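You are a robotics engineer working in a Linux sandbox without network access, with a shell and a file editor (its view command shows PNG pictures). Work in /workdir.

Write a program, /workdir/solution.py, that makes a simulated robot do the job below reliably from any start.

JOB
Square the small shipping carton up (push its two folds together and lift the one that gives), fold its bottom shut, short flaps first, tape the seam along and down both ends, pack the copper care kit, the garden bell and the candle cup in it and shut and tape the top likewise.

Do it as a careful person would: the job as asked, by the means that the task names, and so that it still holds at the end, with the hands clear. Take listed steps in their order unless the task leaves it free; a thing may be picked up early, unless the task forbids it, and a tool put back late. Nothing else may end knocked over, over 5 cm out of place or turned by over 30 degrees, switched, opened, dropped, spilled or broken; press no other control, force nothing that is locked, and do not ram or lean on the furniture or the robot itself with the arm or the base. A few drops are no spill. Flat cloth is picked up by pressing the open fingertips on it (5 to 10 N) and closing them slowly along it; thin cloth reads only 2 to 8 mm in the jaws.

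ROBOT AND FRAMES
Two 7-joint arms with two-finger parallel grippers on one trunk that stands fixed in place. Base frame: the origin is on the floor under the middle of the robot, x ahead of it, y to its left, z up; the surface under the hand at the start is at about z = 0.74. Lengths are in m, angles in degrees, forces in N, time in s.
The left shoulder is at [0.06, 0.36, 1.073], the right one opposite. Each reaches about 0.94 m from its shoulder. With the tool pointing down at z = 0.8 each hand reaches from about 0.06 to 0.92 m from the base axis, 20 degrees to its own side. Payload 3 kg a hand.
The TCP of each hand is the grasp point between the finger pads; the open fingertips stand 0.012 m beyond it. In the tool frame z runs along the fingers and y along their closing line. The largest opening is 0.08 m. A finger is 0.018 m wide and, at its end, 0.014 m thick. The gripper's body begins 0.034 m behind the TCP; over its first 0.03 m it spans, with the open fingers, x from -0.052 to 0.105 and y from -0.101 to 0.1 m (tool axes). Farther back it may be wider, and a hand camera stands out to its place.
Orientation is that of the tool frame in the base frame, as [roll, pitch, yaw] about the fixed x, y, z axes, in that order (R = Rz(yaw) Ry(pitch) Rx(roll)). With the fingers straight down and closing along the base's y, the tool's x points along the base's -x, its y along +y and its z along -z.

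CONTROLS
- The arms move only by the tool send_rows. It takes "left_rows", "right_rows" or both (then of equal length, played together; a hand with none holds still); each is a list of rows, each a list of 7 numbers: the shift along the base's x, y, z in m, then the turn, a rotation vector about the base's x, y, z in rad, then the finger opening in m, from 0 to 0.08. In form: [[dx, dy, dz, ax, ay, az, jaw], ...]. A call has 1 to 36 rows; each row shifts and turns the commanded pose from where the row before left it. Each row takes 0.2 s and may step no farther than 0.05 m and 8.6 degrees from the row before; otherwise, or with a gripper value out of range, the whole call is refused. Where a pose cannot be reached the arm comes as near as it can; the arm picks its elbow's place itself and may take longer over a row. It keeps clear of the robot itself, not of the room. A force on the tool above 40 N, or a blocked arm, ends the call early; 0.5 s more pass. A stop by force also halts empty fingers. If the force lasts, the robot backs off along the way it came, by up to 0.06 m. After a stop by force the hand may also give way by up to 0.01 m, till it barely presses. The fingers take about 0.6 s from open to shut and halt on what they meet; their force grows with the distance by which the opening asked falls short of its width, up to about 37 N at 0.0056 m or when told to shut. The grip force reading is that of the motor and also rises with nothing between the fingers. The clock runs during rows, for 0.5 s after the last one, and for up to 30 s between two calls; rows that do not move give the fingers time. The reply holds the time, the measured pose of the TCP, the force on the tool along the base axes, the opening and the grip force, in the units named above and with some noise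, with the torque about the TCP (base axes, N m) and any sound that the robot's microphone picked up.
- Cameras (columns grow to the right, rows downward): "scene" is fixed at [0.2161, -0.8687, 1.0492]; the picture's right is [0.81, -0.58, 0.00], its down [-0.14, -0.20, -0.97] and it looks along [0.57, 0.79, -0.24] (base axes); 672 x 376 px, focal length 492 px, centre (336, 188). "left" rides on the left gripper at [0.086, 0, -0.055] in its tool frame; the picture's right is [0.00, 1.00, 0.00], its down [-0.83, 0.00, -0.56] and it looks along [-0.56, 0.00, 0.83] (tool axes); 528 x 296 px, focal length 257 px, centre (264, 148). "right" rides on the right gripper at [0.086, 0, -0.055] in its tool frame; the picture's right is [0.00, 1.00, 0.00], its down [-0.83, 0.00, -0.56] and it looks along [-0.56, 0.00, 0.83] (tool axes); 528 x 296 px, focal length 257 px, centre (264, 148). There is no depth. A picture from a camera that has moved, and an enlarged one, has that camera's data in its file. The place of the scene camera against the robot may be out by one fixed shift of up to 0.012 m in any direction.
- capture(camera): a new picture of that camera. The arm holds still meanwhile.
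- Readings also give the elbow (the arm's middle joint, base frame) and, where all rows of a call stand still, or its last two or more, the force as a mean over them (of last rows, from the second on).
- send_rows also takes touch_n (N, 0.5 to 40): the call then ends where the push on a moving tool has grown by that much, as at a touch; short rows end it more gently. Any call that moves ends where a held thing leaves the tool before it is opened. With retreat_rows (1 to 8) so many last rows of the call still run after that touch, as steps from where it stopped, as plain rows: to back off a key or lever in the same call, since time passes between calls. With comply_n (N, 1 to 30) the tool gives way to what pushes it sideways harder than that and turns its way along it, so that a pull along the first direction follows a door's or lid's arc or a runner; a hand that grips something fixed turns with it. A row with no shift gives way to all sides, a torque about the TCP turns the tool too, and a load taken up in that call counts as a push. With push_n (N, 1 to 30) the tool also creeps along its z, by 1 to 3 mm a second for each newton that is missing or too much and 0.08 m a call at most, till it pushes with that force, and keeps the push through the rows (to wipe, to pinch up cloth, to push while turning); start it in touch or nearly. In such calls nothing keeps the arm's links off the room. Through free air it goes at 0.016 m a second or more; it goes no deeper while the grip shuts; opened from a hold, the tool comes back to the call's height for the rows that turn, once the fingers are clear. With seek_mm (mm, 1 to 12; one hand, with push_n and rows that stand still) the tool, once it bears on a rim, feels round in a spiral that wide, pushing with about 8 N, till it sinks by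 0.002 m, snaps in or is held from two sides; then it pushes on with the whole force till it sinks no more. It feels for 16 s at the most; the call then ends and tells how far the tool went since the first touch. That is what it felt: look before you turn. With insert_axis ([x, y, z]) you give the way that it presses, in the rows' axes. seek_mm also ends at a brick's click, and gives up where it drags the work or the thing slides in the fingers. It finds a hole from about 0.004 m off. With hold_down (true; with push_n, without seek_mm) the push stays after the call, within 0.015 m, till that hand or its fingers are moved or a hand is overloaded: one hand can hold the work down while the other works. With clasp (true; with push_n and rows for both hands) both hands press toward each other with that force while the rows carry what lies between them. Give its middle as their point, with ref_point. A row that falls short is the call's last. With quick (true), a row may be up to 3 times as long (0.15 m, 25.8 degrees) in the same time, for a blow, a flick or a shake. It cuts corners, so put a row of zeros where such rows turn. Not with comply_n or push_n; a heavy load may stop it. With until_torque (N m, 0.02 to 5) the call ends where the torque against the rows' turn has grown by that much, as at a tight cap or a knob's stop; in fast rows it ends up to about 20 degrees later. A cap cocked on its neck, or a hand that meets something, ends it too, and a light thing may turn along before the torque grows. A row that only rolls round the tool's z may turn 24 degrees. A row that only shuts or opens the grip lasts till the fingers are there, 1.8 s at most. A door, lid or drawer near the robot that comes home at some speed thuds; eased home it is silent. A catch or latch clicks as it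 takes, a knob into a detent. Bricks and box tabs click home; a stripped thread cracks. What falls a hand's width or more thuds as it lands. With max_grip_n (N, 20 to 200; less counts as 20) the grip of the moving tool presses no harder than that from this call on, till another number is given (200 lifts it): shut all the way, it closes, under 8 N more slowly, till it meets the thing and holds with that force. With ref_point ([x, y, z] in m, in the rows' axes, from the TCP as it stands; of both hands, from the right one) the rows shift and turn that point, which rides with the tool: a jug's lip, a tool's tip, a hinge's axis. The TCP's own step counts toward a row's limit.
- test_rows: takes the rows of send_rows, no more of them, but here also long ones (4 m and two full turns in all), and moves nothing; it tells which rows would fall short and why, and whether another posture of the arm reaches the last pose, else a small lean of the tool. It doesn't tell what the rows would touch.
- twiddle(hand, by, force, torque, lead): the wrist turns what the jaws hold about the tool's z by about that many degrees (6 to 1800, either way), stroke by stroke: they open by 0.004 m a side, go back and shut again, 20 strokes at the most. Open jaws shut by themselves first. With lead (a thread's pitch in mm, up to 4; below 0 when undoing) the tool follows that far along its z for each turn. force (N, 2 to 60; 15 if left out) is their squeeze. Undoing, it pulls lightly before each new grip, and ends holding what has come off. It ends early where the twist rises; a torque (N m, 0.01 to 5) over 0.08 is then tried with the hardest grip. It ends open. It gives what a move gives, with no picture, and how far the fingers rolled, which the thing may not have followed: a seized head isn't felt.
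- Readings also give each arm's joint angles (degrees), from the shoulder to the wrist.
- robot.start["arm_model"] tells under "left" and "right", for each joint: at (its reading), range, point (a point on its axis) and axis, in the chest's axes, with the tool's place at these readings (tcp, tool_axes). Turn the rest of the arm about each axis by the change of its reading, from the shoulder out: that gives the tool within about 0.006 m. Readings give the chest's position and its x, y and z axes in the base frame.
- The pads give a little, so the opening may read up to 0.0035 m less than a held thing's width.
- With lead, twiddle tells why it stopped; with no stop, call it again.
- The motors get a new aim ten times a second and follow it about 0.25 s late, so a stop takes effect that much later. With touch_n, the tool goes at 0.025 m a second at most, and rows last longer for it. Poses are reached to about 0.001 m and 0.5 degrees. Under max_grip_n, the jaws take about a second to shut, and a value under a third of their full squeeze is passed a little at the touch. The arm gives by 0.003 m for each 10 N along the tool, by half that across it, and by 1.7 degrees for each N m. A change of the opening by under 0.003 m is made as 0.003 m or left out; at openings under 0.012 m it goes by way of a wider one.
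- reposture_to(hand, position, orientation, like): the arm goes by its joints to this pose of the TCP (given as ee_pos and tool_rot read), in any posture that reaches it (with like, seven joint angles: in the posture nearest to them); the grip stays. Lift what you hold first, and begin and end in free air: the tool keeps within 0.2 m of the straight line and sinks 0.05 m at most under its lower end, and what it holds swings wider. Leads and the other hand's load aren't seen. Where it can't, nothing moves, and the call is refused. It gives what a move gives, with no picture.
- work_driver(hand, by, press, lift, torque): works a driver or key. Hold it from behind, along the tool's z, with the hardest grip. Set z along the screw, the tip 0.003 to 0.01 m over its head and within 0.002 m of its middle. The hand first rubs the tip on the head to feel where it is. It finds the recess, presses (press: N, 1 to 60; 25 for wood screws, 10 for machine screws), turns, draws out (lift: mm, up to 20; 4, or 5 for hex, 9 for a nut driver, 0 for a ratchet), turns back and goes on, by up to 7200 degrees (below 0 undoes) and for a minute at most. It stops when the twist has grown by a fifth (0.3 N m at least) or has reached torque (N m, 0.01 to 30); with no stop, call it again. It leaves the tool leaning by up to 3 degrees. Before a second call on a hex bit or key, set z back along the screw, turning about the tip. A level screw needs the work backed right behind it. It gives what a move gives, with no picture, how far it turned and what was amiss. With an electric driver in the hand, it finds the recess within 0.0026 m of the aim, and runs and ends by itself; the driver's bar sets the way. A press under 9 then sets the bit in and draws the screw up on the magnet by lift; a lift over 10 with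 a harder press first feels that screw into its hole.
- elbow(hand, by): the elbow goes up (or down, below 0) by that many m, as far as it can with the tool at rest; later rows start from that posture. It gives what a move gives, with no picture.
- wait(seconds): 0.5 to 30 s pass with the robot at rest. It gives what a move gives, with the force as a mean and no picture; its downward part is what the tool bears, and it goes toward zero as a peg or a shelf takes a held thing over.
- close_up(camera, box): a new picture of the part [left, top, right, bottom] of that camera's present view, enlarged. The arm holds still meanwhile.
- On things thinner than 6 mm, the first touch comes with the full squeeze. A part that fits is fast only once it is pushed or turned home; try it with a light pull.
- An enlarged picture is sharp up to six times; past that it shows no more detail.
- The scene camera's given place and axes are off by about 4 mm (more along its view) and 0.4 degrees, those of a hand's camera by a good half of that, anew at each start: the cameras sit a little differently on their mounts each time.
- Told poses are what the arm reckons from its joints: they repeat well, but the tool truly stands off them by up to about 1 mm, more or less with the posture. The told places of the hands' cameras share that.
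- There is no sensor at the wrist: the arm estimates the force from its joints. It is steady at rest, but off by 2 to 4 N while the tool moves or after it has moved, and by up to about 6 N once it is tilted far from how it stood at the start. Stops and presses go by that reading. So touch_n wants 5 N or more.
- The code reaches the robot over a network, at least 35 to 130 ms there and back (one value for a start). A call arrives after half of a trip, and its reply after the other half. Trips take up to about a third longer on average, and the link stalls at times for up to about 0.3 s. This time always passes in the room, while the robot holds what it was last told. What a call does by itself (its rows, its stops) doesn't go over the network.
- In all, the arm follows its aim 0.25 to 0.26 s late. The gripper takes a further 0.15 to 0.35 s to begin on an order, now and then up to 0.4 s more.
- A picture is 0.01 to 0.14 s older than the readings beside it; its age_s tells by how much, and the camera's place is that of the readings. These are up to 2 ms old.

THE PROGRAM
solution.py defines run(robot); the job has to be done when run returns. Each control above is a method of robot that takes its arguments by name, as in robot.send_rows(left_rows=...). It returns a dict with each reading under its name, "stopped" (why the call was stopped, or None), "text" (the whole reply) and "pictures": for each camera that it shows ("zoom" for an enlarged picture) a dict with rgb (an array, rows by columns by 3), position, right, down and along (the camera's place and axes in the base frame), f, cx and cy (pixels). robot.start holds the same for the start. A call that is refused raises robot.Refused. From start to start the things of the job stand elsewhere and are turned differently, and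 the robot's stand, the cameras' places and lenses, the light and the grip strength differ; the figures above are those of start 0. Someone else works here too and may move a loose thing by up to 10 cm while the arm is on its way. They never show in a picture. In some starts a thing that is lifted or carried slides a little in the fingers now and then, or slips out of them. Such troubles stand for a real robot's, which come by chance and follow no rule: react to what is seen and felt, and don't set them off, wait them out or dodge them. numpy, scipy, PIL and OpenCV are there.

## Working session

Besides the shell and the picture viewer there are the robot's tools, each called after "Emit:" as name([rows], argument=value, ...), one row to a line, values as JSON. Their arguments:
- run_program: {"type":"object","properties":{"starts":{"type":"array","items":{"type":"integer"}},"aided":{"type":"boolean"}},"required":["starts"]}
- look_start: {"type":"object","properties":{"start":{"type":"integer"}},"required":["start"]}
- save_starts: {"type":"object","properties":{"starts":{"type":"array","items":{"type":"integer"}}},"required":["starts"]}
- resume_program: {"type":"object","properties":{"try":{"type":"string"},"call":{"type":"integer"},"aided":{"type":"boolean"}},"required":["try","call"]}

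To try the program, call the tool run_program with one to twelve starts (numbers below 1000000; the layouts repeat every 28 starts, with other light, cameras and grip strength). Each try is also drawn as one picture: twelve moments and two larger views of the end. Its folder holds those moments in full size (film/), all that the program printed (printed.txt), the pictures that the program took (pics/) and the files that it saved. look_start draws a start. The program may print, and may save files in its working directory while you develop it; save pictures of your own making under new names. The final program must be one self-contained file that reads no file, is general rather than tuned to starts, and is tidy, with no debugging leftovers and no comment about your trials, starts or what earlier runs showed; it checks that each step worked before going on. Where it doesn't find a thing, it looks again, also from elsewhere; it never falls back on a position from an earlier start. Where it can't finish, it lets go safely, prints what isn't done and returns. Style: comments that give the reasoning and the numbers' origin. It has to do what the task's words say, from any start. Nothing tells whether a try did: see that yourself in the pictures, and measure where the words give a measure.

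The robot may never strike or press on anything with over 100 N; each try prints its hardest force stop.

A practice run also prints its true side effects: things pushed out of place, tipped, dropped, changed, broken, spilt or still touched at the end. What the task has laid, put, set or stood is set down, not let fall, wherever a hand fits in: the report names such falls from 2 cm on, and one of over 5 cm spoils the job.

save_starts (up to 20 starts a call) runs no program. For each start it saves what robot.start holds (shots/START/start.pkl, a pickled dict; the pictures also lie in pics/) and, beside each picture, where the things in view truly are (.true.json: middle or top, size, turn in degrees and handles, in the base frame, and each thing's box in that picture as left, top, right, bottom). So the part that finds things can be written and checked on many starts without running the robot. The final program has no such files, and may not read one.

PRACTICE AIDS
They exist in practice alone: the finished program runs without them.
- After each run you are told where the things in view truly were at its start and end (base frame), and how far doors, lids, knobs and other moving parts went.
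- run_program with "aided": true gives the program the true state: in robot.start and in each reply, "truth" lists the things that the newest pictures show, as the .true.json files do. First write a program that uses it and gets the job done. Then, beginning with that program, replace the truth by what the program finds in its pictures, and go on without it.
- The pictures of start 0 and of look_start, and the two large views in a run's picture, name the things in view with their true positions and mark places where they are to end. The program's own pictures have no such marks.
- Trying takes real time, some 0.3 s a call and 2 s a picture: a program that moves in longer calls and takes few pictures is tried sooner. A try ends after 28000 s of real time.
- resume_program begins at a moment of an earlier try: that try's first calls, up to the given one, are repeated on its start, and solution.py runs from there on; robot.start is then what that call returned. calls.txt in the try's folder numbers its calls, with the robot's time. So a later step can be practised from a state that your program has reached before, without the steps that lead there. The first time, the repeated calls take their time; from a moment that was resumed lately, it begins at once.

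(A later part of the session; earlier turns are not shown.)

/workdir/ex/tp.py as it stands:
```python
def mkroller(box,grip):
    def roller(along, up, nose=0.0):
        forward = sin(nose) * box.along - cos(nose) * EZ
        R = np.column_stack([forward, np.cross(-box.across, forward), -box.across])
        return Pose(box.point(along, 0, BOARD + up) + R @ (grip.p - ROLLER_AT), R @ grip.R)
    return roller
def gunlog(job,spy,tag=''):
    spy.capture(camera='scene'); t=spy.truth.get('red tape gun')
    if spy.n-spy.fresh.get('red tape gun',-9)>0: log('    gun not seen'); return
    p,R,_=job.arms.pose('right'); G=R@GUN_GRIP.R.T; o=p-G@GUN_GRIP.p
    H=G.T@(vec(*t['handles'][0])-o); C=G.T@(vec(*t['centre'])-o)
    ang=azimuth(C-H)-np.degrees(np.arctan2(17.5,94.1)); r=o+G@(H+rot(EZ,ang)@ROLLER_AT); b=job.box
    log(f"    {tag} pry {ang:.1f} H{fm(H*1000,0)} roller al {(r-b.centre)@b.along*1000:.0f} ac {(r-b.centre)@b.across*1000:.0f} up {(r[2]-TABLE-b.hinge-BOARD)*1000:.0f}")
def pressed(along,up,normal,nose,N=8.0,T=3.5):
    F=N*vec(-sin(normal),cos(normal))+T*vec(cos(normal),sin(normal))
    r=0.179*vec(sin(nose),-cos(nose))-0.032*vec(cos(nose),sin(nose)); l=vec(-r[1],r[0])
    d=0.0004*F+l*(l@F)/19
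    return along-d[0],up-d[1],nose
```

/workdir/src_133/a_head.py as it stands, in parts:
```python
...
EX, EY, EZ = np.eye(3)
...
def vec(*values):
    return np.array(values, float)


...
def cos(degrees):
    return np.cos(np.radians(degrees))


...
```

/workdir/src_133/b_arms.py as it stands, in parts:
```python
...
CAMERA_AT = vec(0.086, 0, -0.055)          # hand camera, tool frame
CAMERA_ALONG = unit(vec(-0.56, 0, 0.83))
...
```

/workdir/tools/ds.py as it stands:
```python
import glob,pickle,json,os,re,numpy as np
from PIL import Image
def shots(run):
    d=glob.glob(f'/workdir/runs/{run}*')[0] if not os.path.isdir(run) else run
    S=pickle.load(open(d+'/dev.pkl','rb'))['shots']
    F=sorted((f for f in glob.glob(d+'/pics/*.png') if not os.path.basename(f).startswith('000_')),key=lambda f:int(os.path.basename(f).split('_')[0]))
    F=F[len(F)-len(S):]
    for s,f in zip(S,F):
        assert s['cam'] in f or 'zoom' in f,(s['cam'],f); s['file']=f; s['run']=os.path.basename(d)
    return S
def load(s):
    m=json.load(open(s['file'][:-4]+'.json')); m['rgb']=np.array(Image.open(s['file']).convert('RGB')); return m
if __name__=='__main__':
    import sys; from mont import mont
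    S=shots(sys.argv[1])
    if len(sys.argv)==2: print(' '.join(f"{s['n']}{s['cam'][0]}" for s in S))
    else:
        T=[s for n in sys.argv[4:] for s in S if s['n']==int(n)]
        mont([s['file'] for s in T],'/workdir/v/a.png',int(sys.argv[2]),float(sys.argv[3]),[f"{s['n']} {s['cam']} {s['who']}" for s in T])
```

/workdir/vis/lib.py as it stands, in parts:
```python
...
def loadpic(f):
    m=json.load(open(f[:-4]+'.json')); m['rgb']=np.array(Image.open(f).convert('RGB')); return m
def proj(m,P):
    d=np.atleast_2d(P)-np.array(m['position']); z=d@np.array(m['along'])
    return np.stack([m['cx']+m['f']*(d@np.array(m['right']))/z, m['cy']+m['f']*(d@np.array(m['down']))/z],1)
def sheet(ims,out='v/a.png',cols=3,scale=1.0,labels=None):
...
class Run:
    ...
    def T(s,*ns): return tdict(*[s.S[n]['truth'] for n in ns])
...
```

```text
truly, parts that move: small shipping carton left bottom flap turns from 90 (shut) to 0 (open) degrees: 0 at the start, 0 to 162.1 on the way, 92.7 at the end; small shipping carton front bottom flap turns from 90 (shut) to 0 (open) degrees: 0 at the start, 0 to 90.5 on the way, 90 at the end; small shipping carton back bottom flap turns from 90 (shut) to 0 (open) degrees: 0 at the start, -5.2 to 90.4 on the way, 90 at the end; small shipping carton left wall turns from 90 (shut) to 0 (open) degrees: 2 at the start, 2 to 129.7 on the way, 87.4 at the end; small shipping carton right bottom flap turns from 90 (shut) to 0 (open) degrees: -0 at the start, -0 to 155.8 on the way, 89.7 at the end; small shipping carton back wall turns from 90 (shut) to 0 (open) degrees: 178 at the start, 50.3 to 178 on the way, 92.6 at the end; small shipping carton left top flap turns from 90 (shut) to 0 (open) degrees: 0 at the start, 0 to 156.9 on the way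, 93.1 at the end; small shipping carton front top flap turns from 90 (shut) to 0 (open) degrees: 0 at the start, -120.6 to 90.4 on the way, 90.4 at the end
The goods are packed and the carton is taped at both ends.

start 205: the program ran to its end; ended at 758 s after 418 calls; force stops 0; side effects: none; picture: runs/134_start205/film.png
truly, at the start (base frame, m): small shipping carton middle [0.748, -0.157, 0.742], turned -107.0 degrees; copper care kit middle [0.671, 0.113, 0.756], turned 24.0 degrees; small shipping carton inside top [0.701, -0.142, 0.818], turned -107.0 degrees; garden bell middle [0.774, 0.007, 0.765], turned 107.0 degrees; candle cup middle [0.554, 0.14, 0.759], turned -154.0 degrees; small shipping carton back bottom flap middle [0.614, -0.272, 0.751], turned to 0.0 degrees (shut 90.0, open 0.0); small shipping carton right bottom flap middle [0.607, -0.307, 0.744], turned to -0.0 degrees (shut 90.0, open 0.0); small shipping carton back wall middle [0.703, -0.3, 0.751], turned to 178.0 degrees (shut 90.0, open 0.0); small shipping carton back top flap middle [0.793, -0.328, 0.751], turned to 0.0 degrees (shut 90.0, open 0.0); small shipping carton front bottom flap middle [0.658, -0.129, 0.742], turned to 0.0 degrees (shut 90.0, open 0.0); small shipping carton left bottom flap middle [0.673, -0.097, 0.748], turned to 0.0 degrees (shut 90.0, open 0.0); red tape gun middle [0.724, -0.556, 0.769], turned 10.0 degrees; small shipping carton left wall middle [0.758, -0.123, 0.748], turned to 2.0 degrees (shut 90.0, open 0.0); small shipping carton front top flap middle [0.838, -0.185, 0.742], turned to 0.0 degrees (shut 90.0, open 0.0); small shipping carton left top flap middle [0.844, -0.15, 0.748], turned to 0.0 degrees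 (shut 90.0, open 0.0)
truly, at the end (base frame, m): small shipping carton middle [0.679, -0.022, 0.797], turned 1.0 degrees; small shipping carton front top flap middle [0.68, -0.06, 0.853], turned to 90.4 degrees (shut 90.0, open 0.0); small shipping carton left top flap middle [0.61, -0.099, 0.846], turned to 94.4 degrees (shut 90.0, open 0.0); small shipping carton back top flap middle [0.688, -0.137, 0.853], turned to 90.1 degrees (shut 90.0, open 0.0); small shipping carton left wall middle [0.572, -0.101, 0.797], turned to 87.4 degrees (shut 90.0, open 0.0); small shipping carton back wall middle [0.688, -0.176, 0.797], turned to 92.6 degrees (shut 90.0, open 0.0)
truly, parts that move: small shipping carton back bottom flap turns from 90 (shut) to 0 (open) degrees: 0 at the start, -5 to 90.4 on the way, 90 at the end; small shipping carton right bottom flap turns from 90 (shut) to 0 (open) degrees: -0 at the start, -0 to 158.5 on the way, 90.8 at the end; small shipping carton back wall turns from 90 (shut) to 0 (open) degrees: 178 at the start, 49.2 to 178 on the way, 92.6 at the end; small shipping carton back top flap turns from 90 (shut) to 0 (open) degrees: 0 at the start, -119.1 to 90.4 on the way, 90.1 at the end; small shipping carton front bottom flap turns from 90 (shut) to 0 (open) degrees: 0 at the start, 0 to 90.4 on the way, 90 at the end; small shipping carton left bottom flap turns from 90 (shut) to 0 (open) degrees: 0 at the start, 0 to 158 on the way, 90.7 at the end; small shipping carton left wall turns from 90 (shut) to 0 (open) degrees: 2 at the start, 2 to 130.8 on the way, 87.4 at the end; small shipping carton front top flap turns from 90 (shut) to 0 (open) degrees: 0 at the start, -117.8 to 90.4 on the way, 90.4 at the end
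The goods are packed and the carton is taped at both ends.

start 206: the program ran to its end; ended at 827 s after 481 calls; force stops 0; side effects: none; picture: runs/134_start206/film.png
truly, at the start (base frame, m): small shipping carton middle [0.702, -0.207, 0.742], turned -99.0 degrees; copper care kit middle [0.6, 0.014, 0.756], turned 36.0 degrees; small shipping carton inside top [0.653, -0.199, 0.818], turned -99.0 degrees; garden bell middle [0.704, -0.023, 0.765], turned 57.0 degrees; candle cup middle [0.632, 0.205, 0.759], turned 98.0 degrees; small shipping carton back bottom flap middle [0.585, -0.34, 0.751], turned to 0.0 degrees (shut 90.0, open 0.0); small shipping carton right bottom flap middle [0.583, -0.375, 0.744], turned to -0.0 degrees (shut 90.0, open 0.0); small shipping carton front bottom flap middle [0.609, -0.192, 0.742], turned to 0.0 degrees (shut 90.0, open 0.0); small shipping carton left bottom flap middle [0.619, -0.158, 0.748], turned to 0.0 degrees (shut 90.0, open 0.0); small shipping carton back wall middle [0.678, -0.355, 0.751], turned to 178.0 degrees (shut 90.0, open 0.0); small shipping carton right wall middle [0.672, -0.389, 0.744], turned to 2.0 degrees (shut 90.0, open 0.0); small shipping carton left wall middle [0.707, -0.172, 0.748], turned to 2.0 degrees (shut 90.0, open 0.0); small shipping carton back top flap middle [0.77, -0.37, 0.751], turned to 0.0 degrees (shut 90.0, open 0.0); small shipping carton right top flap middle [0.761, -0.404, 0.744], turned to -0.0 degrees (shut 90.0, open 0.0); small shipping carton front top flap middle [0.794, -0.222, 0.742], turned to 0.0 degrees (shut 90.0, open 0.0); small shipping carton left top flap middle [0.796, -0.186, 0.748], turned to 0.0 degrees (shut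 90.0, open 0.0)
truly, at the end (base frame, m): small shipping carton middle [0.668, -0.025, 0.797], turned 1.0 degrees; small shipping carton front top flap middle [0.669, -0.063, 0.853], turned to 90.4 degrees (shut 90.0, open 0.0); small shipping carton back top flap middle [0.677, -0.14, 0.853], turned to 90.2 degrees (shut 90.0, open 0.0); small shipping carton left top flap middle [0.599, -0.102, 0.847], turned to 93.7 degrees (shut 90.0, open 0.0); small shipping carton left wall middle [0.561, -0.104, 0.797], turned to 87.4 degrees (shut 90.0, open 0.0); small shipping carton back wall middle [0.678, -0.178, 0.797], turned to 92.6 degrees (shut 90.0, open 0.0)
truly, parts that move: small shipping carton back bottom flap turns from 90 (shut) to 0 (open) degrees: 0 at the start, -4.6 to 90.5 on the way, 90 at the end; small shipping carton right bottom flap turns from 90 (shut) to 0 (open) degrees: -0 at the start, -0 to 162 on the way, 92.4 at the end; small shipping carton front bottom flap turns from 90 (shut) to 0 (open) degrees: 0 at the start, 0 to 90.4 on the way, 90 at the end; small shipping carton left bottom flap turns from 90 (shut) to 0 (open) degrees: 0 at the start, 0 to 156.8 on the way, 89.7 at the end; small shipping carton back wall turns from 90 (shut) to 0 (open) degrees: 178 at the start, 49.4 to 178 on the way, 92.6 at the end; small shipping carton right wall turns from 90 (shut) to 0 (open) degrees: 2 at the start, 2 to 130.6 on the way, 87.4 at the end; small shipping carton left wall turns from 90 (shut) to 0 (open) degrees: 2 at the start, 2 to 130.6 on the way, 87.4 at the end; small shipping carton back top flap turns from 90 (shut) to 0 (open) degrees: 0 at the start, -119.6 to 90.4 on the way, 90.2 at the end
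Trying to tape the bottom: stopped in row 21 (right hand): the held thing left the tool; the commanded pose is now the measured one
Trying to tape the top: stopped in row 5 (right hand): the held thing left the tool; the commanded pose is now the measured one
The goods are packed and the carton is taped at both ends.
```

```bash
cd /workdir; cat tools/tp.py | head -30; python3 tools/tp.py 134; ls runs/134_start195/film | head -20
```

```text
import sys,glob,re,os
for pat in sys.argv[1:]:
  for d in sorted(glob.glob(f'/workdir/runs/{pat}*')):
    out=[]
    for l in open(d+'/log.txt'):
        if l.startswith('== 15'): out.append('||')
        m=re.search(r'take_gun.* g2\d\.\d/(\d+)',l)
        if m and not (out and out[-1].startswith('g')): out.append('g'+m.group(1))
        if re.search(r'^\d+ \S+ (tape_|press|leave)',l) and ' R p' in l:
            h=re.search(r'heard: ([a-z, ]*)',l); out.append(''.join({'r':'r','s':'S','t':'T'}.get(w[0],'?') for w in h.group(1).replace(',',' ').split()) if h else '-')
        if 'is_taped' in l: out.append('Y' if 'True' in l else 'N')
        if l.startswith('!!') and out: out.append('!!')
    print(os.path.basename(d),' '.join(out))
00_0s.png
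01_28s.png
02_77s.png
03_106s.png
04_135s.png
05_191s.png
06_272s.png
07_344s.png
08_437s.png
09_542s.png
10_747s.png
11_846s.pngTraceback (most recent call last):
  File "/workdir/tools/tp.py", line 5, in <module>
    for l in open(d+'/log.txt'):
             ~~~~^^^^^^^^^^^^^^
FileNotFoundError: [Errno 2] No such file or directory: '/workdir/runs/134_start195/log.txt'
```

```bash
cd /workdir && cat > vis/q_verify.py <<'EOF'
exec(open('vis/lib.py').read())
# per run: bottom near/far, packed interior, top near/far, each cropped round the box
ims=[];lab=[]
def pose_of(m):
    A=np.array([m[k] for k in ('right','down','along')]); C=np.array([EY,np.cross(CAMERA_ALONG,EY),CAMERA_ALONG]); R=A.T@C
    return np.array(m['position'])-R@CAMERA_AT,R
def crop(m,P,w=0.15):
    c=proj(m,P)[0]; z=(P-np.array(m['position']))@np.array(m['along']); h=m['f']*w/z
    M=np.array([[100/h,0,100-100*c[0]/h],[0,100/h,75-100*c[1]/h]]); im=cv2.warpAffine(m['rgb'],M,(200,150),flags=cv2.INTER_CUBIC)
    return np.uint8(np.clip(im*(170/np.percentile(im,90)),0,255))
for d in sorted(glob.glob(f'runs/{sys.argv[1]}_*')):
    P=[(f,loadpic(f)) for f in sorted(glob.glob(d+'/pics/*_left.png')+glob.glob(d+'/pics/*_right.png'))]
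    far=[i for i,(f,m) in enumerate(P) if 'right' in f[-10:] and abs(pose_of(m)[0][0]-0.805)<0.03 and abs(pose_of(m)[0][1]+0.12)<0.03 and pose_of(m)[1][0,0]>0.85 and pose_of(m)[1][2,2]<-0.85]
    inv=[i for i in far if pose_of(P[i][1])[0][2]>0.98]; up=[i for i in far if pose_of(P[i][1])[0][2]<0.98]
    ins=[i for i,(f,m) in enumerate(P) if 'left' in f[-10:] and np.linalg.norm(pose_of(m)[0]-(0.678,-0.13,1.0))<0.02 and abs(pose_of(m)[1][2,2]+cos(30))<0.01]
    row=[]
    for L,z in ((inv,0.926),(up,0.853)):
        row+= [crop(P[L[-1]-1][1],vec(0.62,-0.1,z-0.01)),crop(P[L[-1]][1],vec(0.79,-0.1,z-0.02),0.09)] if L else [np.zeros((150,200,3),np.uint8)]*2
    row.insert(2,crop(P[ins[-1]][1],vec(0.678,-0.1,0.79),0.12) if ins else np.zeros((150,200,3),np.uint8))
    ims+=row; lab+=[d[-3:]+' '+t for t in ('bottom near','bottom far','inside','top near','top far')]
sheet(ims,cols=10,labels=lab,scale=0.9)
EOF
python3 vis/q_verify.py 134
```

```text
(no output)
```

View /workdir/v/a.png

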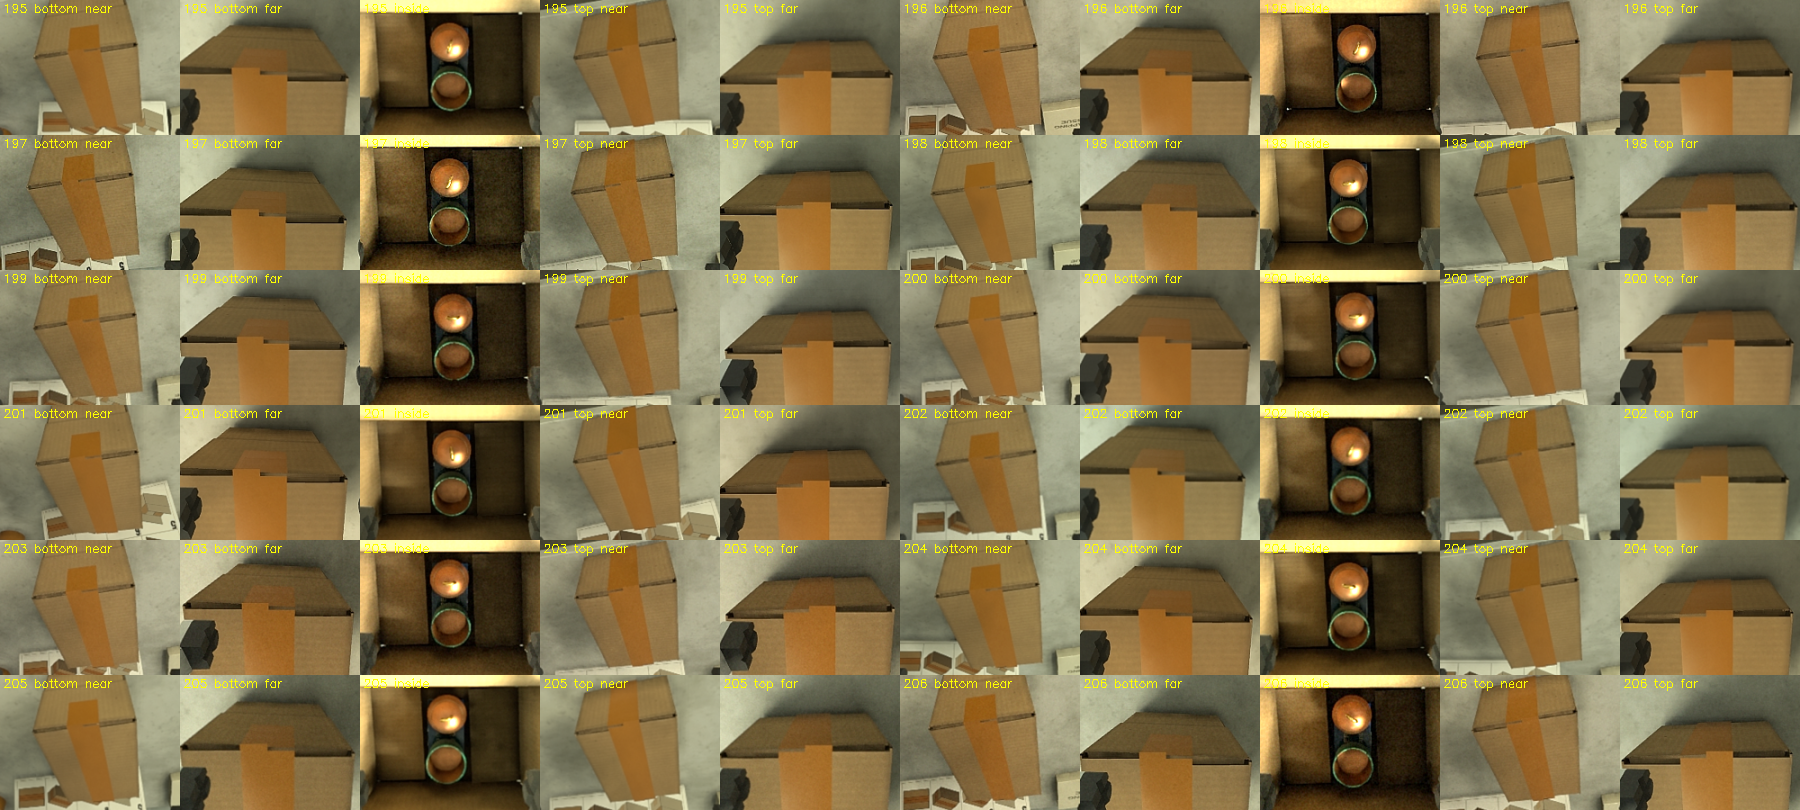

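```bash
cd /workdir && cmp solution.py sol_133.py && echo same && wc -l solution.py && python3 -m py_compile solution.py && echo compiles && grep -n -i -E "truth|open\(|pickle|np\.load|imread|imwrite|\.save\(|DEV|debug|trial|start [0-9]|run [0-9]|TODO" solution.py | head -30; python3 -m pyflakes solution.py 2>/dev/null | head
```

```text
same
2147 solution.py
compiles
562:                for trial in (best + step, best - step):
563:                    value = score(trial)
565:                        best, top = trial, value
```

```bash
cd /workdir && sed -n 1,140p solution.py
```

```text
"""Set up a flat shipping carton, tape its bottom, pack three things, tape its top.

The work is done at one place in front of the robot that both arms reach well:
  1. the goods are parked to the left of that place and the flat carton is slid onto it,
  2. the carton is squared into a tube and stood on its top flaps,
  3. the bottom, now uppermost, is folded (short flaps first) and taped,
  4. the box is turned over and packed, and the top is folded and taped the same way.
Things are found by fitting their known shapes to the hand cameras' pictures. Every step
looks first and checks afterwards, and is repeated if the check fails.

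Lengths are in m, angles in degrees, all in the robot's base frame unless said otherwise.
"""
from collections import namedtuple
from itertools import islice

import cv2
import numpy as np
from scipy.spatial.transform import Rotation

# ---------------------------------------------------------------------------------------
# Geometry
# ---------------------------------------------------------------------------------------
EX, EY, EZ = np.eye(3)
DOWN = np.diag([-1.0, 1.0, -1.0])   # fingers down, closing along y, camera toward the robot
TABLE = 0.74                        # height of the table top


def vec(*values):
    return np.array(values, float)


def unit(v):
    return v / np.linalg.norm(v)


def sin(degrees):
    return np.sin(np.radians(degrees))


def cos(degrees):
    return np.cos(np.radians(degrees))


def wrap(angle, period=360.0):
    """The equivalent angle that is nearest to zero."""
    return (angle + period / 2) % period - period / 2


def heading(degrees):
    return vec(cos(degrees), sin(degrees), 0)


def azimuth(v):
    return np.degrees(np.arctan2(v[1], v[0]))


def at_height(p, z):
    return vec(p[0], p[1], z)


def rot(axis, degrees):
    return Rotation.from_rotvec(unit(axis) * np.radians(degrees)).as_matrix()


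def rotvec(R):
    return Rotation.from_matrix(R).as_rotvec()


def matrix(rotation_vector):
    return Rotation.from_rotvec(rotation_vector).as_matrix()


def leaning(toward, lean=0.0):
    """Tool axes with the camera on the side `toward` (an azimuth) and the fingers tilted
    from straight down by `lean` to that side, which lifts the camera."""
    return rot(EZ, toward) @ rot(EY, -lean) @ np.diag([1.0, -1.0, -1.0])


class Trouble(Exception):
    """A step did not go as planned. It may be tried again."""


# ---------------------------------------------------------------------------------------
# Arms
# ---------------------------------------------------------------------------------------
Pose = namedtuple("Pose", "p R jaw", defaults=(None, None))   # None: stays as it is
HANDS = ("left", "right")
SIDE = {"left": 1, "right": -1}
SHOULDER = {hand: vec(0.06, 0.36 * SIDE[hand], 1.073) for hand in HANDS}
OPEN = 0.08
CAMERA_AT = vec(0.086, 0, -0.055)          # hand camera, tool frame
CAMERA_ALONG = unit(vec(-0.56, 0, 0.83))
# Fingers are 18 mm wide and end 12 mm beyond the TCP, so these are the two edges of their
# ends. A tool that leans touches with one of them.
TIP_CAMERA_SIDE = vec(0.009, 0, 0.012)
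TIP_FAR_SIDE = vec(-0.009, 0, 0.012)
TIP_MIDDLE = vec(0, 0, 0.012)
# The last joint spans 328 degrees. As a twist about the vertical from DOWN, the middle of
# that span is here; a hand must not be turned through the side opposite to it.
TWIST_MIDDLE = {"left": -60.0, "right": 60.0}


def tip_pose(point, R, jaw=None, tip=TIP_CAMERA_SIDE):
    """The pose that puts an edge of the fingertips at `point`."""
    return Pose(point - R @ tip, R, jaw)


def view_pose(target, turn, slant, distance):
    """The pose from which the hand camera sees `target` in the middle of its picture,
    `slant` off the vertical, looking toward the azimuth `turn`."""
    R = rot(EZ, turn) @ rot(EY, 34.0 - slant) @ DOWN      # the camera is mounted at 34 degrees
    return Pose(target - R @ (CAMERA_ALONG * distance + CAMERA_AT), R, OPEN)


def swing_twist(hand, R):
    """Split a tool orientation into its lean (a rotation vector) and its twist."""
    axis = np.cross(-EZ, R[:, 2])
    size = np.linalg.norm(axis)
    swing = axis / max(size, 1e-9) * np.arctan2(size, -R[2, 2])
    twist = azimuth((matrix(swing).T @ R @ DOWN.T)[:, 0])
    return swing, TWIST_MIDDLE[hand] + wrap(twist - TWIST_MIDDLE[hand])


class Arms:
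    """Turns absolute poses into the robot's relative rows, and failures into Trouble."""

    def __init__(self, robot):
        self.robot = robot
        self.reading = robot.start
        self.heard = ""
        self.aim = {}
        for hand in HANDS:
            self.aim[hand] = self.pose(hand)

    def pose(self, hand):
        angles = self.reading[hand + "_tool_rot"]
        return Pose(vec(*self.reading[hand + "_ee_pos"]),
                    Rotation.from_euler("xyz", angles, degrees=True).as_matrix(),
                    self.gap(hand))
```

Emit:
run_program(starts=[207,208,209,210,212,213,214,215,216,217,218,219])

```text
start 207: the program ran to its end; ended at 814 s after 485 calls; force stops 0; side effects: none; picture: runs/135_start207/film.png
truly, at the start (base frame, m): small shipping carton middle [0.733, -0.1, 0.742], turned -97.0 degrees; copper care kit middle [0.812, 0.115, 0.756], turned 89.0 degrees; small shipping carton inside top [0.684, -0.094, 0.818], turned -97.0 degrees; garden bell middle [0.703, 0.185, 0.765], turned 130.0 degrees; candle cup middle [0.595, 0.115, 0.759], turned 153.0 degrees; small shipping carton right bottom flap middle [0.62, -0.272, 0.744], turned to -0.0 degrees (shut 90.0, open 0.0); small shipping carton back bottom flap middle [0.621, -0.237, 0.751], turned to 0.0 degrees (shut 90.0, open 0.0); small shipping carton back wall middle [0.714, -0.249, 0.751], turned to 178.0 degrees (shut 90.0, open 0.0); red tape gun middle [0.7, -0.527, 0.769], turned 17.0 degrees; small shipping carton front bottom flap middle [0.64, -0.088, 0.742], turned to 0.0 degrees (shut 90.0, open 0.0); small shipping carton back top flap middle [0.807, -0.261, 0.751], turned to 0.0 degrees (shut 90.0, open 0.0);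 small shipping carton left bottom flap middle [0.649, -0.054, 0.748], turned to 0.0 degrees (shut 90.0, open 0.0); small shipping carton left wall middle [0.738, -0.066, 0.748], turned to 2.0 degrees (shut 90.0, open 0.0); small shipping carton front top flap middle [0.826, -0.112, 0.742], turned to 0.0 degrees (shut 90.0, open 0.0)
truly, at the end (base frame, m): small shipping carton middle [0.679, -0.023, 0.797], turned 0.0 degrees; small shipping carton front top flap middle [0.679, -0.061, 0.853], turned to 90.4 degrees (shut 90.0, open 0.0); small shipping carton left top flap middle [0.609, -0.098, 0.846], turned to 94.1 degrees (shut 90.0, open 0.0); small shipping carton back top flap middle [0.686, -0.138, 0.853], turned to 90.2 degrees (shut 90.0, open 0.0); small shipping carton left wall middle [0.571, -0.1, 0.797], turned to 87.4 degrees (shut 90.0, open 0.0); small shipping carton back wall middle [0.686, -0.176, 0.797], turned to 92.6 degrees (shut 90.0, open 0.0)
truly, parts that move: small shipping carton right bottom flap turns from 90 (shut) to 0 (open) degrees: -0 at the start, -0 to 160.1 on the way, 91.3 at the end; small shipping carton back bottom flap turns from 90 (shut) to 0 (open) degrees: 0 at the start, -4.6 to 90.4 on the way, 90 at the end; small shipping carton back wall turns from 90 (shut) to 0 (open) degrees: 178 at the start, 49.4 to 178 on the way, 92.6 at the end; small shipping carton front bottom flap turns from 90 (shut) to 0 (open) degrees: 0 at the start, 0 to 90.4 on the way, 90 at the end; small shipping carton back top flap turns from 90 (shut) to 0 (open) degrees: 0 at the start, -120 to 90.4 on the way, 90.2 at the end; small shipping carton left bottom flap turns from 90 (shut) to 0 (open) degrees: 0 at the start,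 0 to 159.5 on the way, 91.3 at the end; small shipping carton left wall turns from 90 (shut) to 0 (open) degrees: 2 at the start, 2 to 130.6 on the way, 87.4 at the end; small shipping carton front top flap turns from 90 (shut) to 0 (open) degrees: 0 at the start, -118.4 to 90.4 on the way, 90.4 at the end
Trying to tape the bottom: stopped in row 8 (right hand): the held thing left the tool; the commanded pose is now the measured one
Trying to pack the bell: stopped in row 7 (left hand): the held thing left the tool; the commanded pose is now the measured one
Trying to pack the cup: the cup is not between the fingers
The goods are packed and the carton is taped at both ends.

start 208: the program ran to its end; ended at 871 s after 527 calls; force stops 0; side effects: none; picture: runs/135_start208/film.png
truly, at the start (base frame, m): small shipping carton middle [0.7, -0.209, 0.742], turned -81.0 degrees; copper care kit middle [0.676, 0.158, 0.756], turned 168.0 degrees; small shipping carton inside top [0.651, -0.217, 0.818], turned -81.0 degrees; garden bell middle [0.752, 0.0, 0.765], turned -21.0 degrees; candle cup middle [0.823, 0.151, 0.759], turned -133.0 degrees; small shipping carton back bottom flap middle [0.63, -0.372, 0.751], turned to 0.0 degrees (shut 90.0, open 0.0); small shipping carton right bottom flap middle [0.64, -0.406, 0.744], turned to -0.0 degrees (shut 90.0, open 0.0); small shipping carton front bottom flap middle [0.607, -0.224, 0.742], turned to 0.0 degrees (shut 90.0, open 0.0); small shipping carton left bottom flap middle [0.605, -0.188, 0.748], turned to 0.0 degrees (shut 90.0, open 0.0); small shipping carton back wall middle [0.723, -0.357, 0.751], turned to 178.0 degrees (shut 90.0, open 0.0); small shipping carton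 right wall middle [0.729, -0.392, 0.744], turned to 2.0 degrees (shut 90.0, open 0.0); small shipping carton left wall middle [0.694, -0.174, 0.748], turned to 2.0 degrees (shut 90.0, open 0.0); small shipping carton back top flap middle [0.816, -0.342, 0.751], turned to 0.0 degrees (shut 90.0, open 0.0); small shipping carton right top flap middle [0.817, -0.378, 0.744], turned to -0.0 degrees (shut 90.0, open 0.0)
truly, at the end (base frame, m): small shipping carton middle [0.676, -0.173, 0.798], turned 0.0 degrees; copper care kit middle [0.68, -0.266, 0.76], turned -91.0 degrees; small shipping carton inside top [0.676, -0.25, 0.748], turned 0.0 degrees; garden bell middle [0.953, -0.291, 0.759], turned -127.0 degrees; candle cup middle [0.599, 0.285, 0.759], turned -133.0 degrees; small shipping carton left top flap middle [0.568, -0.25, 0.887], turned to -0.0 degrees (shut 90.0, open 0.0); small shipping carton back top flap middle [0.683, -0.358, 0.875], turned to -55.1 degrees (shut 90.0, open 0.0); small shipping carton front top flap middle [0.676, -0.14, 0.873], turned to -59.4 degrees (shut 90.0, open 0.0); small shipping carton right top flap middle [0.791, -0.25, 0.887], turned to 0.0 degrees (shut 90.0, open 0.0); small shipping carton left wall middle [0.568, -0.25, 0.797], turned to 87.4 degrees (shut 90.0, open 0.0); small shipping carton back wall middle [0.683, -0.327, 0.797], turned to 92.6 degrees (shut 90.0, open 0.0)
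truly, parts that move: small shipping carton back bottom flap turns from 90 (shut) to 0 (open) degrees: 0 at the start, -4.4 to 90.4 on the way, 89.9 at the end; small shipping carton right bottom flap turns from 90 (shut) to 0 (open) degrees: -0 at the start, -0 to 158 on the way, 90.4 at the end; small shipping carton front bottom flap turns from 90 (shut) to 0 (open) degrees: 0 at the start, 0 to 90.4 on the way, 90.2 at the end; small shipping carton left bottom flap turns from 90 (shut) to 0 (open) degrees: 0 at the start, 0 to 160.7 on the way, 91.9 at the end; small shipping carton back wall turns from 90 (shut) to 0 (open) degrees: 178 at the start, 49.7 to 178 on the way, 92.6 at the end; small shipping carton right wall turns from 90 (shut) to 0 (open) degrees: 2 at the start, 2 to 130.3 on the way, 87.4 at the end; small shipping carton left wall turns from 90 (shut) to 0 (open) degrees: 2 at the start, 2 to 130.3 on the way, 87.4 at the end; small shipping carton back top flap turns from 90 (shut) to 0 (open) degrees: 0 at the start, -125.7 to 8 on the way, -55.1 at the end
Trying to tape the bottom: stopped in row 5 (right hand): the held thing left the tool; the commanded pose is now the measured one
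Trying to tape the bottom: the gun does not sit in the fingers as it should
Trying to tape the bottom: stopped in row 1 (right hand): the held thing left the tool; the commanded pose is now the measured one
Trying to pack the bell: stopped in row 9 (left hand): the held thing left the tool; the commanded pose is now the measured one
Trying to pack the bell: stopped in row 3 (right hand): the arm was blocked (forearm on something outside); the commanded pose is now the measured one
Trying to pack the bell: stopped in row 1 (right hand): the arm was blocked (forearm on something outside); the commanded pose is now the measured one
Trying to pack the bell: stopped in row 4 (right hand): the held thing left the tool; the commanded pose is now the measured one
Trying to pack the bell: there is no way to move the goods aside
Trying to pack the bell: there is no way to move the goods aside
Trying to pack the bell: the bell is not in sight
Trying to pack the bell: there is no way to move the goods aside
Not done: pack the bell, pack the cup, raise the top's long flaps, fold the top's short flaps, fold the top's long flaps, tape the top, put the tape gun back.

start 209: the program ran to its end; ended at 757 s after 416 calls; force stops 0; side effects: none; picture: runs/135_start209/film.png
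truly, at the start (base frame, m): small shipping carton middle [0.686, -0.186, 0.742], turned -65.0 degrees; copper care kit middle [0.888, 0.166, 0.756], turned 173.0 degrees; small shipping carton inside top [0.64, -0.206, 0.818], turned -65.0 degrees; garden bell middle [0.72, 0.054, 0.765], turned 139.0 degrees; candle cup middle [0.665, 0.185, 0.759], turned -45.0 degrees; small shipping carton back bottom flap middle [0.663, -0.361, 0.751], turned to 0.0 degrees (shut 90.0, open 0.0); small shipping carton front bottom flap middle [0.6, -0.225, 0.742], turned to 0.0 degrees (shut 90.0, open 0.0); small shipping carton right bottom flap middle [0.681, -0.391, 0.744], turned to -0.0 degrees (shut 90.0, open 0.0); small shipping carton left bottom flap middle [0.589, -0.191, 0.748], turned to 0.0 degrees (shut 90.0, open 0.0); small shipping carton back wall middle [0.748, -0.322, 0.751], turned to 178.0 degrees (shut 90.0, open 0.0); small shipping carton left wall middle [0.671, -0.154, 0.748], turned to 2.0 degrees (shut 90.0, open 0.0); small shipping carton back top flap middle [0.833, -0.283, 0.751], turned to 0.0 degrees (shut 90.0, open 0.0); small shipping carton front top flap middle [0.771, -0.146, 0.742], turned to 0.0 degrees (shut 90.0, open 0.0); small shipping carton left top flap middle [0.753, -0.116, 0.748], turned to 0.0 degrees (shut 90.0, open 0.0)
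truly, at the end (base frame, m): small shipping carton middle [0.676, -0.023, 0.797], turned 1.0 degrees; small shipping carton front top flap middle [0.677, -0.061, 0.853], turned to 90.4 degrees (shut 90.0, open 0.0); small shipping carton left top flap middle [0.607, -0.1, 0.846], turned to 94.0 degrees (shut 90.0, open 0.0); small shipping carton back top flap middle [0.685, -0.138, 0.853], turned to 90.2 degrees (shut 90.0, open 0.0); small shipping carton left wall middle [0.569, -0.102, 0.797], turned to 87.4 degrees (shut 90.0, open 0.0); small shipping carton back wall middle [0.686, -0.176, 0.797], turned to 92.6 degrees (shut 90.0, open 0.0)
truly, parts that move: small shipping carton back bottom flap turns from 90 (shut) to 0 (open) degrees: 0 at the start, -5.1 to 90.4 on the way, 90 at the end; small shipping carton front bottom flap turns from 90 (shut) to 0 (open) degrees: 0 at the start, 0 to 90.4 on the way, 90 at the end; small shipping carton right bottom flap turns from 90 (shut) to 0 (open) degrees: -0 at the start, -0 to 159.6 on the way, 91.1 at the end; small shipping carton left bottom flap turns from 90 (shut) to 0 (open) degrees: 0 at the start, 0 to 159 on the way, 91.3 at the end; small shipping carton back wall turns from 90 (shut) to 0 (open) degrees: 178 at the start, 50.1 to 178 on the way, 92.6 at the end; small shipping carton left wall turns from 90 (shut) to 0 (open) degrees: 2 at the start, 2 to 129.9 on the way, 87.4 at the end; small shipping carton back top flap turns from 90 (shut) to 0 (open) degrees: 0 at the start, -118.5 to 90.4 on the way, 90.2 at the end; small shipping carton front top flap turns from 90 (shut) to 0 (open) degrees: 0 at the start, -117.7 to 90.4 on the way, 90.4 at the end
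The goods are packed and the carton is taped at both ends.

start 210: the program ran to its end; ended at 779 s after 417 calls; force stops 0; side effects: none; picture: runs/135_start210/film.png
truly, at the start (base frame, m): small shipping carton middle [0.703, -0.173, 0.742], turned -103.0 degrees; copper care kit middle [0.675, 0.093, 0.756], turned 22.0 degrees; small shipping carton inside top [0.655, -0.162, 0.818], turned -103.0 degrees; garden bell middle [0.783, 0.025, 0.765], turned -163.0 degrees; candle cup middle [0.571, 0.002, 0.759], turned -108.0 degrees; small shipping carton back bottom flap middle [0.579, -0.299, 0.751], turned to 0.0 degrees (shut 90.0, open 0.0); small shipping carton right bottom flap middle [0.575, -0.334, 0.744], turned to -0.0 degrees (shut 90.0, open 0.0); small shipping carton back wall middle [0.671, -0.319, 0.751], turned to 178.0 degrees (shut 90.0, open 0.0); small shipping carton front bottom flap middle [0.612, -0.152, 0.742], turned to 0.0 degrees (shut 90.0, open 0.0); small shipping carton left bottom flap middle [0.623, -0.119, 0.748], turned to 0.0 degrees (shut 90.0, open 0.0); small shipping carton back top flap middle [0.762, -0.339, 0.751], turned to 0.0 degrees (shut 90.0, open 0.0); small shipping carton left wall middle [0.711, -0.139, 0.748], turned to 2.0 degrees (shut 90.0, open 0.0); small shipping carton front top flap middle [0.795, -0.193, 0.742], turned to 0.0 degrees (shut 90.0, open 0.0); small shipping carton left top flap middle [0.799, -0.158, 0.748], turned to 0.0 degrees (shut 90.0, open 0.0)
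truly, at the end (base frame, m): small shipping carton middle [0.676, -0.023, 0.797], turned 1.0 degrees; small shipping carton front top flap middle [0.677, -0.061, 0.853], turned to 90.4 degrees (shut 90.0, open 0.0); small shipping carton left top flap middle [0.607, -0.1, 0.847], turned to 93.8 degrees (shut 90.0, open 0.0); small shipping carton back top flap middle [0.685, -0.138, 0.853], turned to 90.2 degrees (shut 90.0, open 0.0); small shipping carton left wall middle [0.569, -0.102, 0.797], turned to 87.4 degrees (shut 90.0, open 0.0); small shipping carton back wall middle [0.686, -0.176, 0.797], turned to 92.6 degrees (shut 90.0, open 0.0)
truly, parts that move: small shipping carton back bottom flap turns from 90 (shut) to 0 (open) degrees: 0 at the start, -4.7 to 90.5 on the way, 90 at the end; small shipping carton right bottom flap turns from 90 (shut) to 0 (open) degrees: -0 at the start, -0 to 162.1 on the way, 92.6 at the end; small shipping carton back wall turns from 90 (shut) to 0 (open) degrees: 178 at the start, 49.4 to 178 on the way, 92.6 at the end; small shipping carton front bottom flap turns from 90 (shut) to 0 (open) degrees: 0 at the start, 0 to 90.4 on the way, 90 at the end; small shipping carton left bottom flap turns from 90 (shut) to 0 (open) degrees: 0 at the start, 0 to 156.3 on the way, 89.8 at the end; small shipping carton back top flap turns from 90 (shut) to 0 (open) degrees: 0 at the start, -118.5 to 90.5 on the way, 90.2 at the end; small shipping carton left wall turns from 90 (shut) to 0 (open) degrees: 2 at the start, 2 to 130.6 on the way, 87.4 at the end; small shipping carton front top flap turns from 90 (shut) to 0 (open) degrees: 0 at the start, -120.7 to 90.4 on the way, 90.4 at the end
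The goods are packed and the carton is taped at both ends.

start 212: the program ran to its end; ended at 735 s after 417 calls; force stops 0; side effects: none; picture: runs/135_start212/film.png
truly, at the start (base frame, m): small shipping carton middle [0.732, -0.263, 0.742], turned -106.0 degrees; copper care kit middle [0.605, 0.09, 0.756], turned -166.0 degrees; small shipping carton inside top [0.684, -0.249, 0.818], turned -106.0 degrees; garden bell middle [0.652, -0.053, 0.765], turned 115.0 degrees; candle cup middle [0.73, 0.2, 0.759], turned -156.0 degrees; small shipping carton back bottom flap middle [0.6, -0.381, 0.751], turned to 0.0 degrees (shut 90.0, open 0.0); small shipping carton right bottom flap middle [0.594, -0.415, 0.744], turned to -0.0 degrees (shut 90.0, open 0.0); small shipping carton back wall middle [0.69, -0.407, 0.751], turned to 178.0 degrees (shut 90.0, open 0.0); small shipping carton front bottom flap middle [0.641, -0.237, 0.742], turned to 0.0 degrees (shut 90.0, open 0.0); small shipping carton back top flap middle [0.78, -0.433, 0.751], turned to 0.0 degrees (shut 90.0, open 0.0); small shipping carton left bottom flap middle [0.655, -0.204, 0.748], turned to 0.0 degrees (shut 90.0, open 0.0); small shipping carton left wall middle [0.741, -0.229, 0.748], turned to 2.0 degrees (shut 90.0, open 0.0); red tape gun middle [0.724, -0.656, 0.769], turned 10.0 degrees; small shipping carton front top flap middle [0.822, -0.289, 0.742], turned to 0.0 degrees (shut 90.0, open 0.0); small shipping carton left top flap middle [0.828, -0.254, 0.748], turned to 0.0 degrees (shut 90.0, open 0.0)
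truly, at the end (base frame, m): small shipping carton middle [0.677, -0.024, 0.797], turned 1.0 degrees; small shipping carton front top flap middle [0.678, -0.062, 0.853], turned to 90.4 degrees (shut 90.0, open 0.0); small shipping carton left top flap middle [0.608, -0.1, 0.846], turned to 94.7 degrees (shut 90.0, open 0.0); small shipping carton back top flap middle [0.685, -0.139, 0.853], turned to 90.2 degrees (shut 90.0, open 0.0); small shipping carton left wall middle [0.57, -0.102, 0.797], turned to 87.4 degrees (shut 90.0, open 0.0); small shipping carton back wall middle [0.686, -0.177, 0.797], turned to 92.6 degrees (shut 90.0, open 0.0)
truly, parts that move: small shipping carton back bottom flap turns from 90 (shut) to 0 (open) degrees: 0 at the start, -5.1 to 90.5 on the way, 90 at the end; small shipping carton right bottom flap turns from 90 (shut) to 0 (open) degrees: -0 at the start, -0 to 162.1 on the way, 92.4 at the end; small shipping carton back wall turns from 90 (shut) to 0 (open) degrees: 178 at the start, 49.9 to 178 on the way, 92.6 at the end; small shipping carton front bottom flap turns from 90 (shut) to 0 (open) degrees: 0 at the start, 0 to 90.4 on the way, 90 at the end; small shipping carton back top flap turns from 90 (shut) to 0 (open) degrees: 0 at the start, -119.7 to 90.4 on the way, 90.2 at the end; small shipping carton left bottom flap turns from 90 (shut) to 0 (open) degrees: 0 at the start, 0 to 157.2 on the way, 90.1 at the end; small shipping carton left wall turns from 90 (shut) to 0 (open) degrees: 2 at the start, 2 to 130.1 on the way, 87.4 at the end; small shipping carton front top flap turns from 90 (shut) to 0 (open) degrees: 0 at the start, -119.9 to 90.4 on the way, 90.4 at the end
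The goods are packed and the carton is taped at both ends.

start 213: the program ran to its end; ended at 901 s after 532 calls; force stops 0; side effects: ship tape0 was pushed out of place; picture: runs/135_start213/film.png
truly, at the start (base frame, m): small shipping carton middle [0.648, -0.185, 0.742], turned -97.0 degrees; copper care kit middle [0.732, 0.086, 0.756], turned 4.0 degrees; small shipping carton inside top [0.599, -0.179, 0.818], turned -97.0 degrees; garden bell middle [0.688, -0.007, 0.765], turned 62.0 degrees; candle cup middle [0.722, 0.187, 0.759], turned -130.0 degrees; small shipping carton back bottom flap middle [0.537, -0.323, 0.751], turned to 0.0 degrees (shut 90.0, open 0.0); small shipping carton right bottom flap middle [0.536, -0.358, 0.744], turned to -0.0 degrees (shut 90.0, open 0.0); small shipping carton back wall middle [0.63, -0.334, 0.751], turned to 178.0 degrees (shut 90.0, open 0.0); small shipping carton right wall middle [0.626, -0.369, 0.744], turned to 2.0 degrees (shut 90.0, open 0.0); small shipping carton front bottom flap middle [0.555, -0.174, 0.742], turned to 0.0 degrees (shut 90.0, open 0.0); small shipping carton left bottom flap middle [0.563, -0.139, 0.748], turned to 0.0 degrees (shut 90.0, open 0.0); small shipping carton back top flap middle [0.723, -0.345, 0.751], turned to 0.0 degrees (shut 90.0, open 0.0); small shipping carton left wall middle [0.652, -0.15, 0.748], turned to 2.0 degrees (shut 90.0, open 0.0); small shipping carton right top flap middle [0.715, -0.38, 0.744], turned to -0.0 degrees (shut 90.0, open 0.0); small shipping carton front top flap middle [0.741, -0.197, 0.742], turned to 0.0 degrees (shut 90.0, open 0.0); small shipping carton left top flap middle [0.742, -0.161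, 0.748], turned to 0.0 degrees (shut 90.0, open 0.0)
truly, at the end (base frame, m): small shipping carton middle [0.68, -0.024, 0.797], turned 1.0 degrees; small shipping carton front top flap middle [0.68, -0.063, 0.853], turned to 90.4 degrees (shut 90.0, open 0.0); small shipping carton left top flap middle [0.61, -0.101, 0.847], turned to 94.0 degrees (shut 90.0, open 0.0); small shipping carton back top flap middle [0.688, -0.14, 0.853], turned to 90.2 degrees (shut 90.0, open 0.0); small shipping carton left wall middle [0.572, -0.103, 0.797], turned to 87.4 degrees (shut 90.0, open 0.0); small shipping carton back wall middle [0.689, -0.178, 0.797], turned to 92.6 degrees (shut 90.0, open 0.0)
truly, parts that move: small shipping carton back bottom flap turns from 90 (shut) to 0 (open) degrees: 0 at the start, -4.4 to 90.4 on the way, 90 at the end; small shipping carton right bottom flap turns from 90 (shut) to 0 (open) degrees: -0 at the start, -0 to 155.4 on the way, 89.7 at the end; small shipping carton back wall turns from 90 (shut) to 0 (open) degrees: 178 at the start, 49.4 to 178 on the way, 92.6 at the end; small shipping carton right wall turns from 90 (shut) to 0 (open) degrees: 2 at the start, 2 to 130.6 on the way, 87.4 at the end; small shipping carton front bottom flap turns from 90 (shut) to 0 (open) degrees: 0 at the start, 0 to 90.5 on the way, 90 at the end; small shipping carton left bottom flap turns from 90 (shut) to 0 (open) degrees: 0 at the start, 0 to 165.1 on the way, 94.4 at the end; small shipping carton back top flap turns from 90 (shut) to 0 (open) degrees: 0 at the start, -120 to 90.4 on the way, 90.2 at the end; small shipping carton left wall turns from 90 (shut) to 0 (open) degrees: 2 at the start, 2 to 130.6 on the way,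 87.4 at the end
Trying to move the goods aside: stopped in row 5 (left hand): the held thing left the tool; the commanded pose is now the measured one
Trying to tape the bottom: stopped in row 20 (right hand): the held thing left the tool; the commanded pose is now the measured one
Trying to put the tape gun back: stopped in row 3 (right hand): the held thing left the tool; the commanded pose is now the measured one
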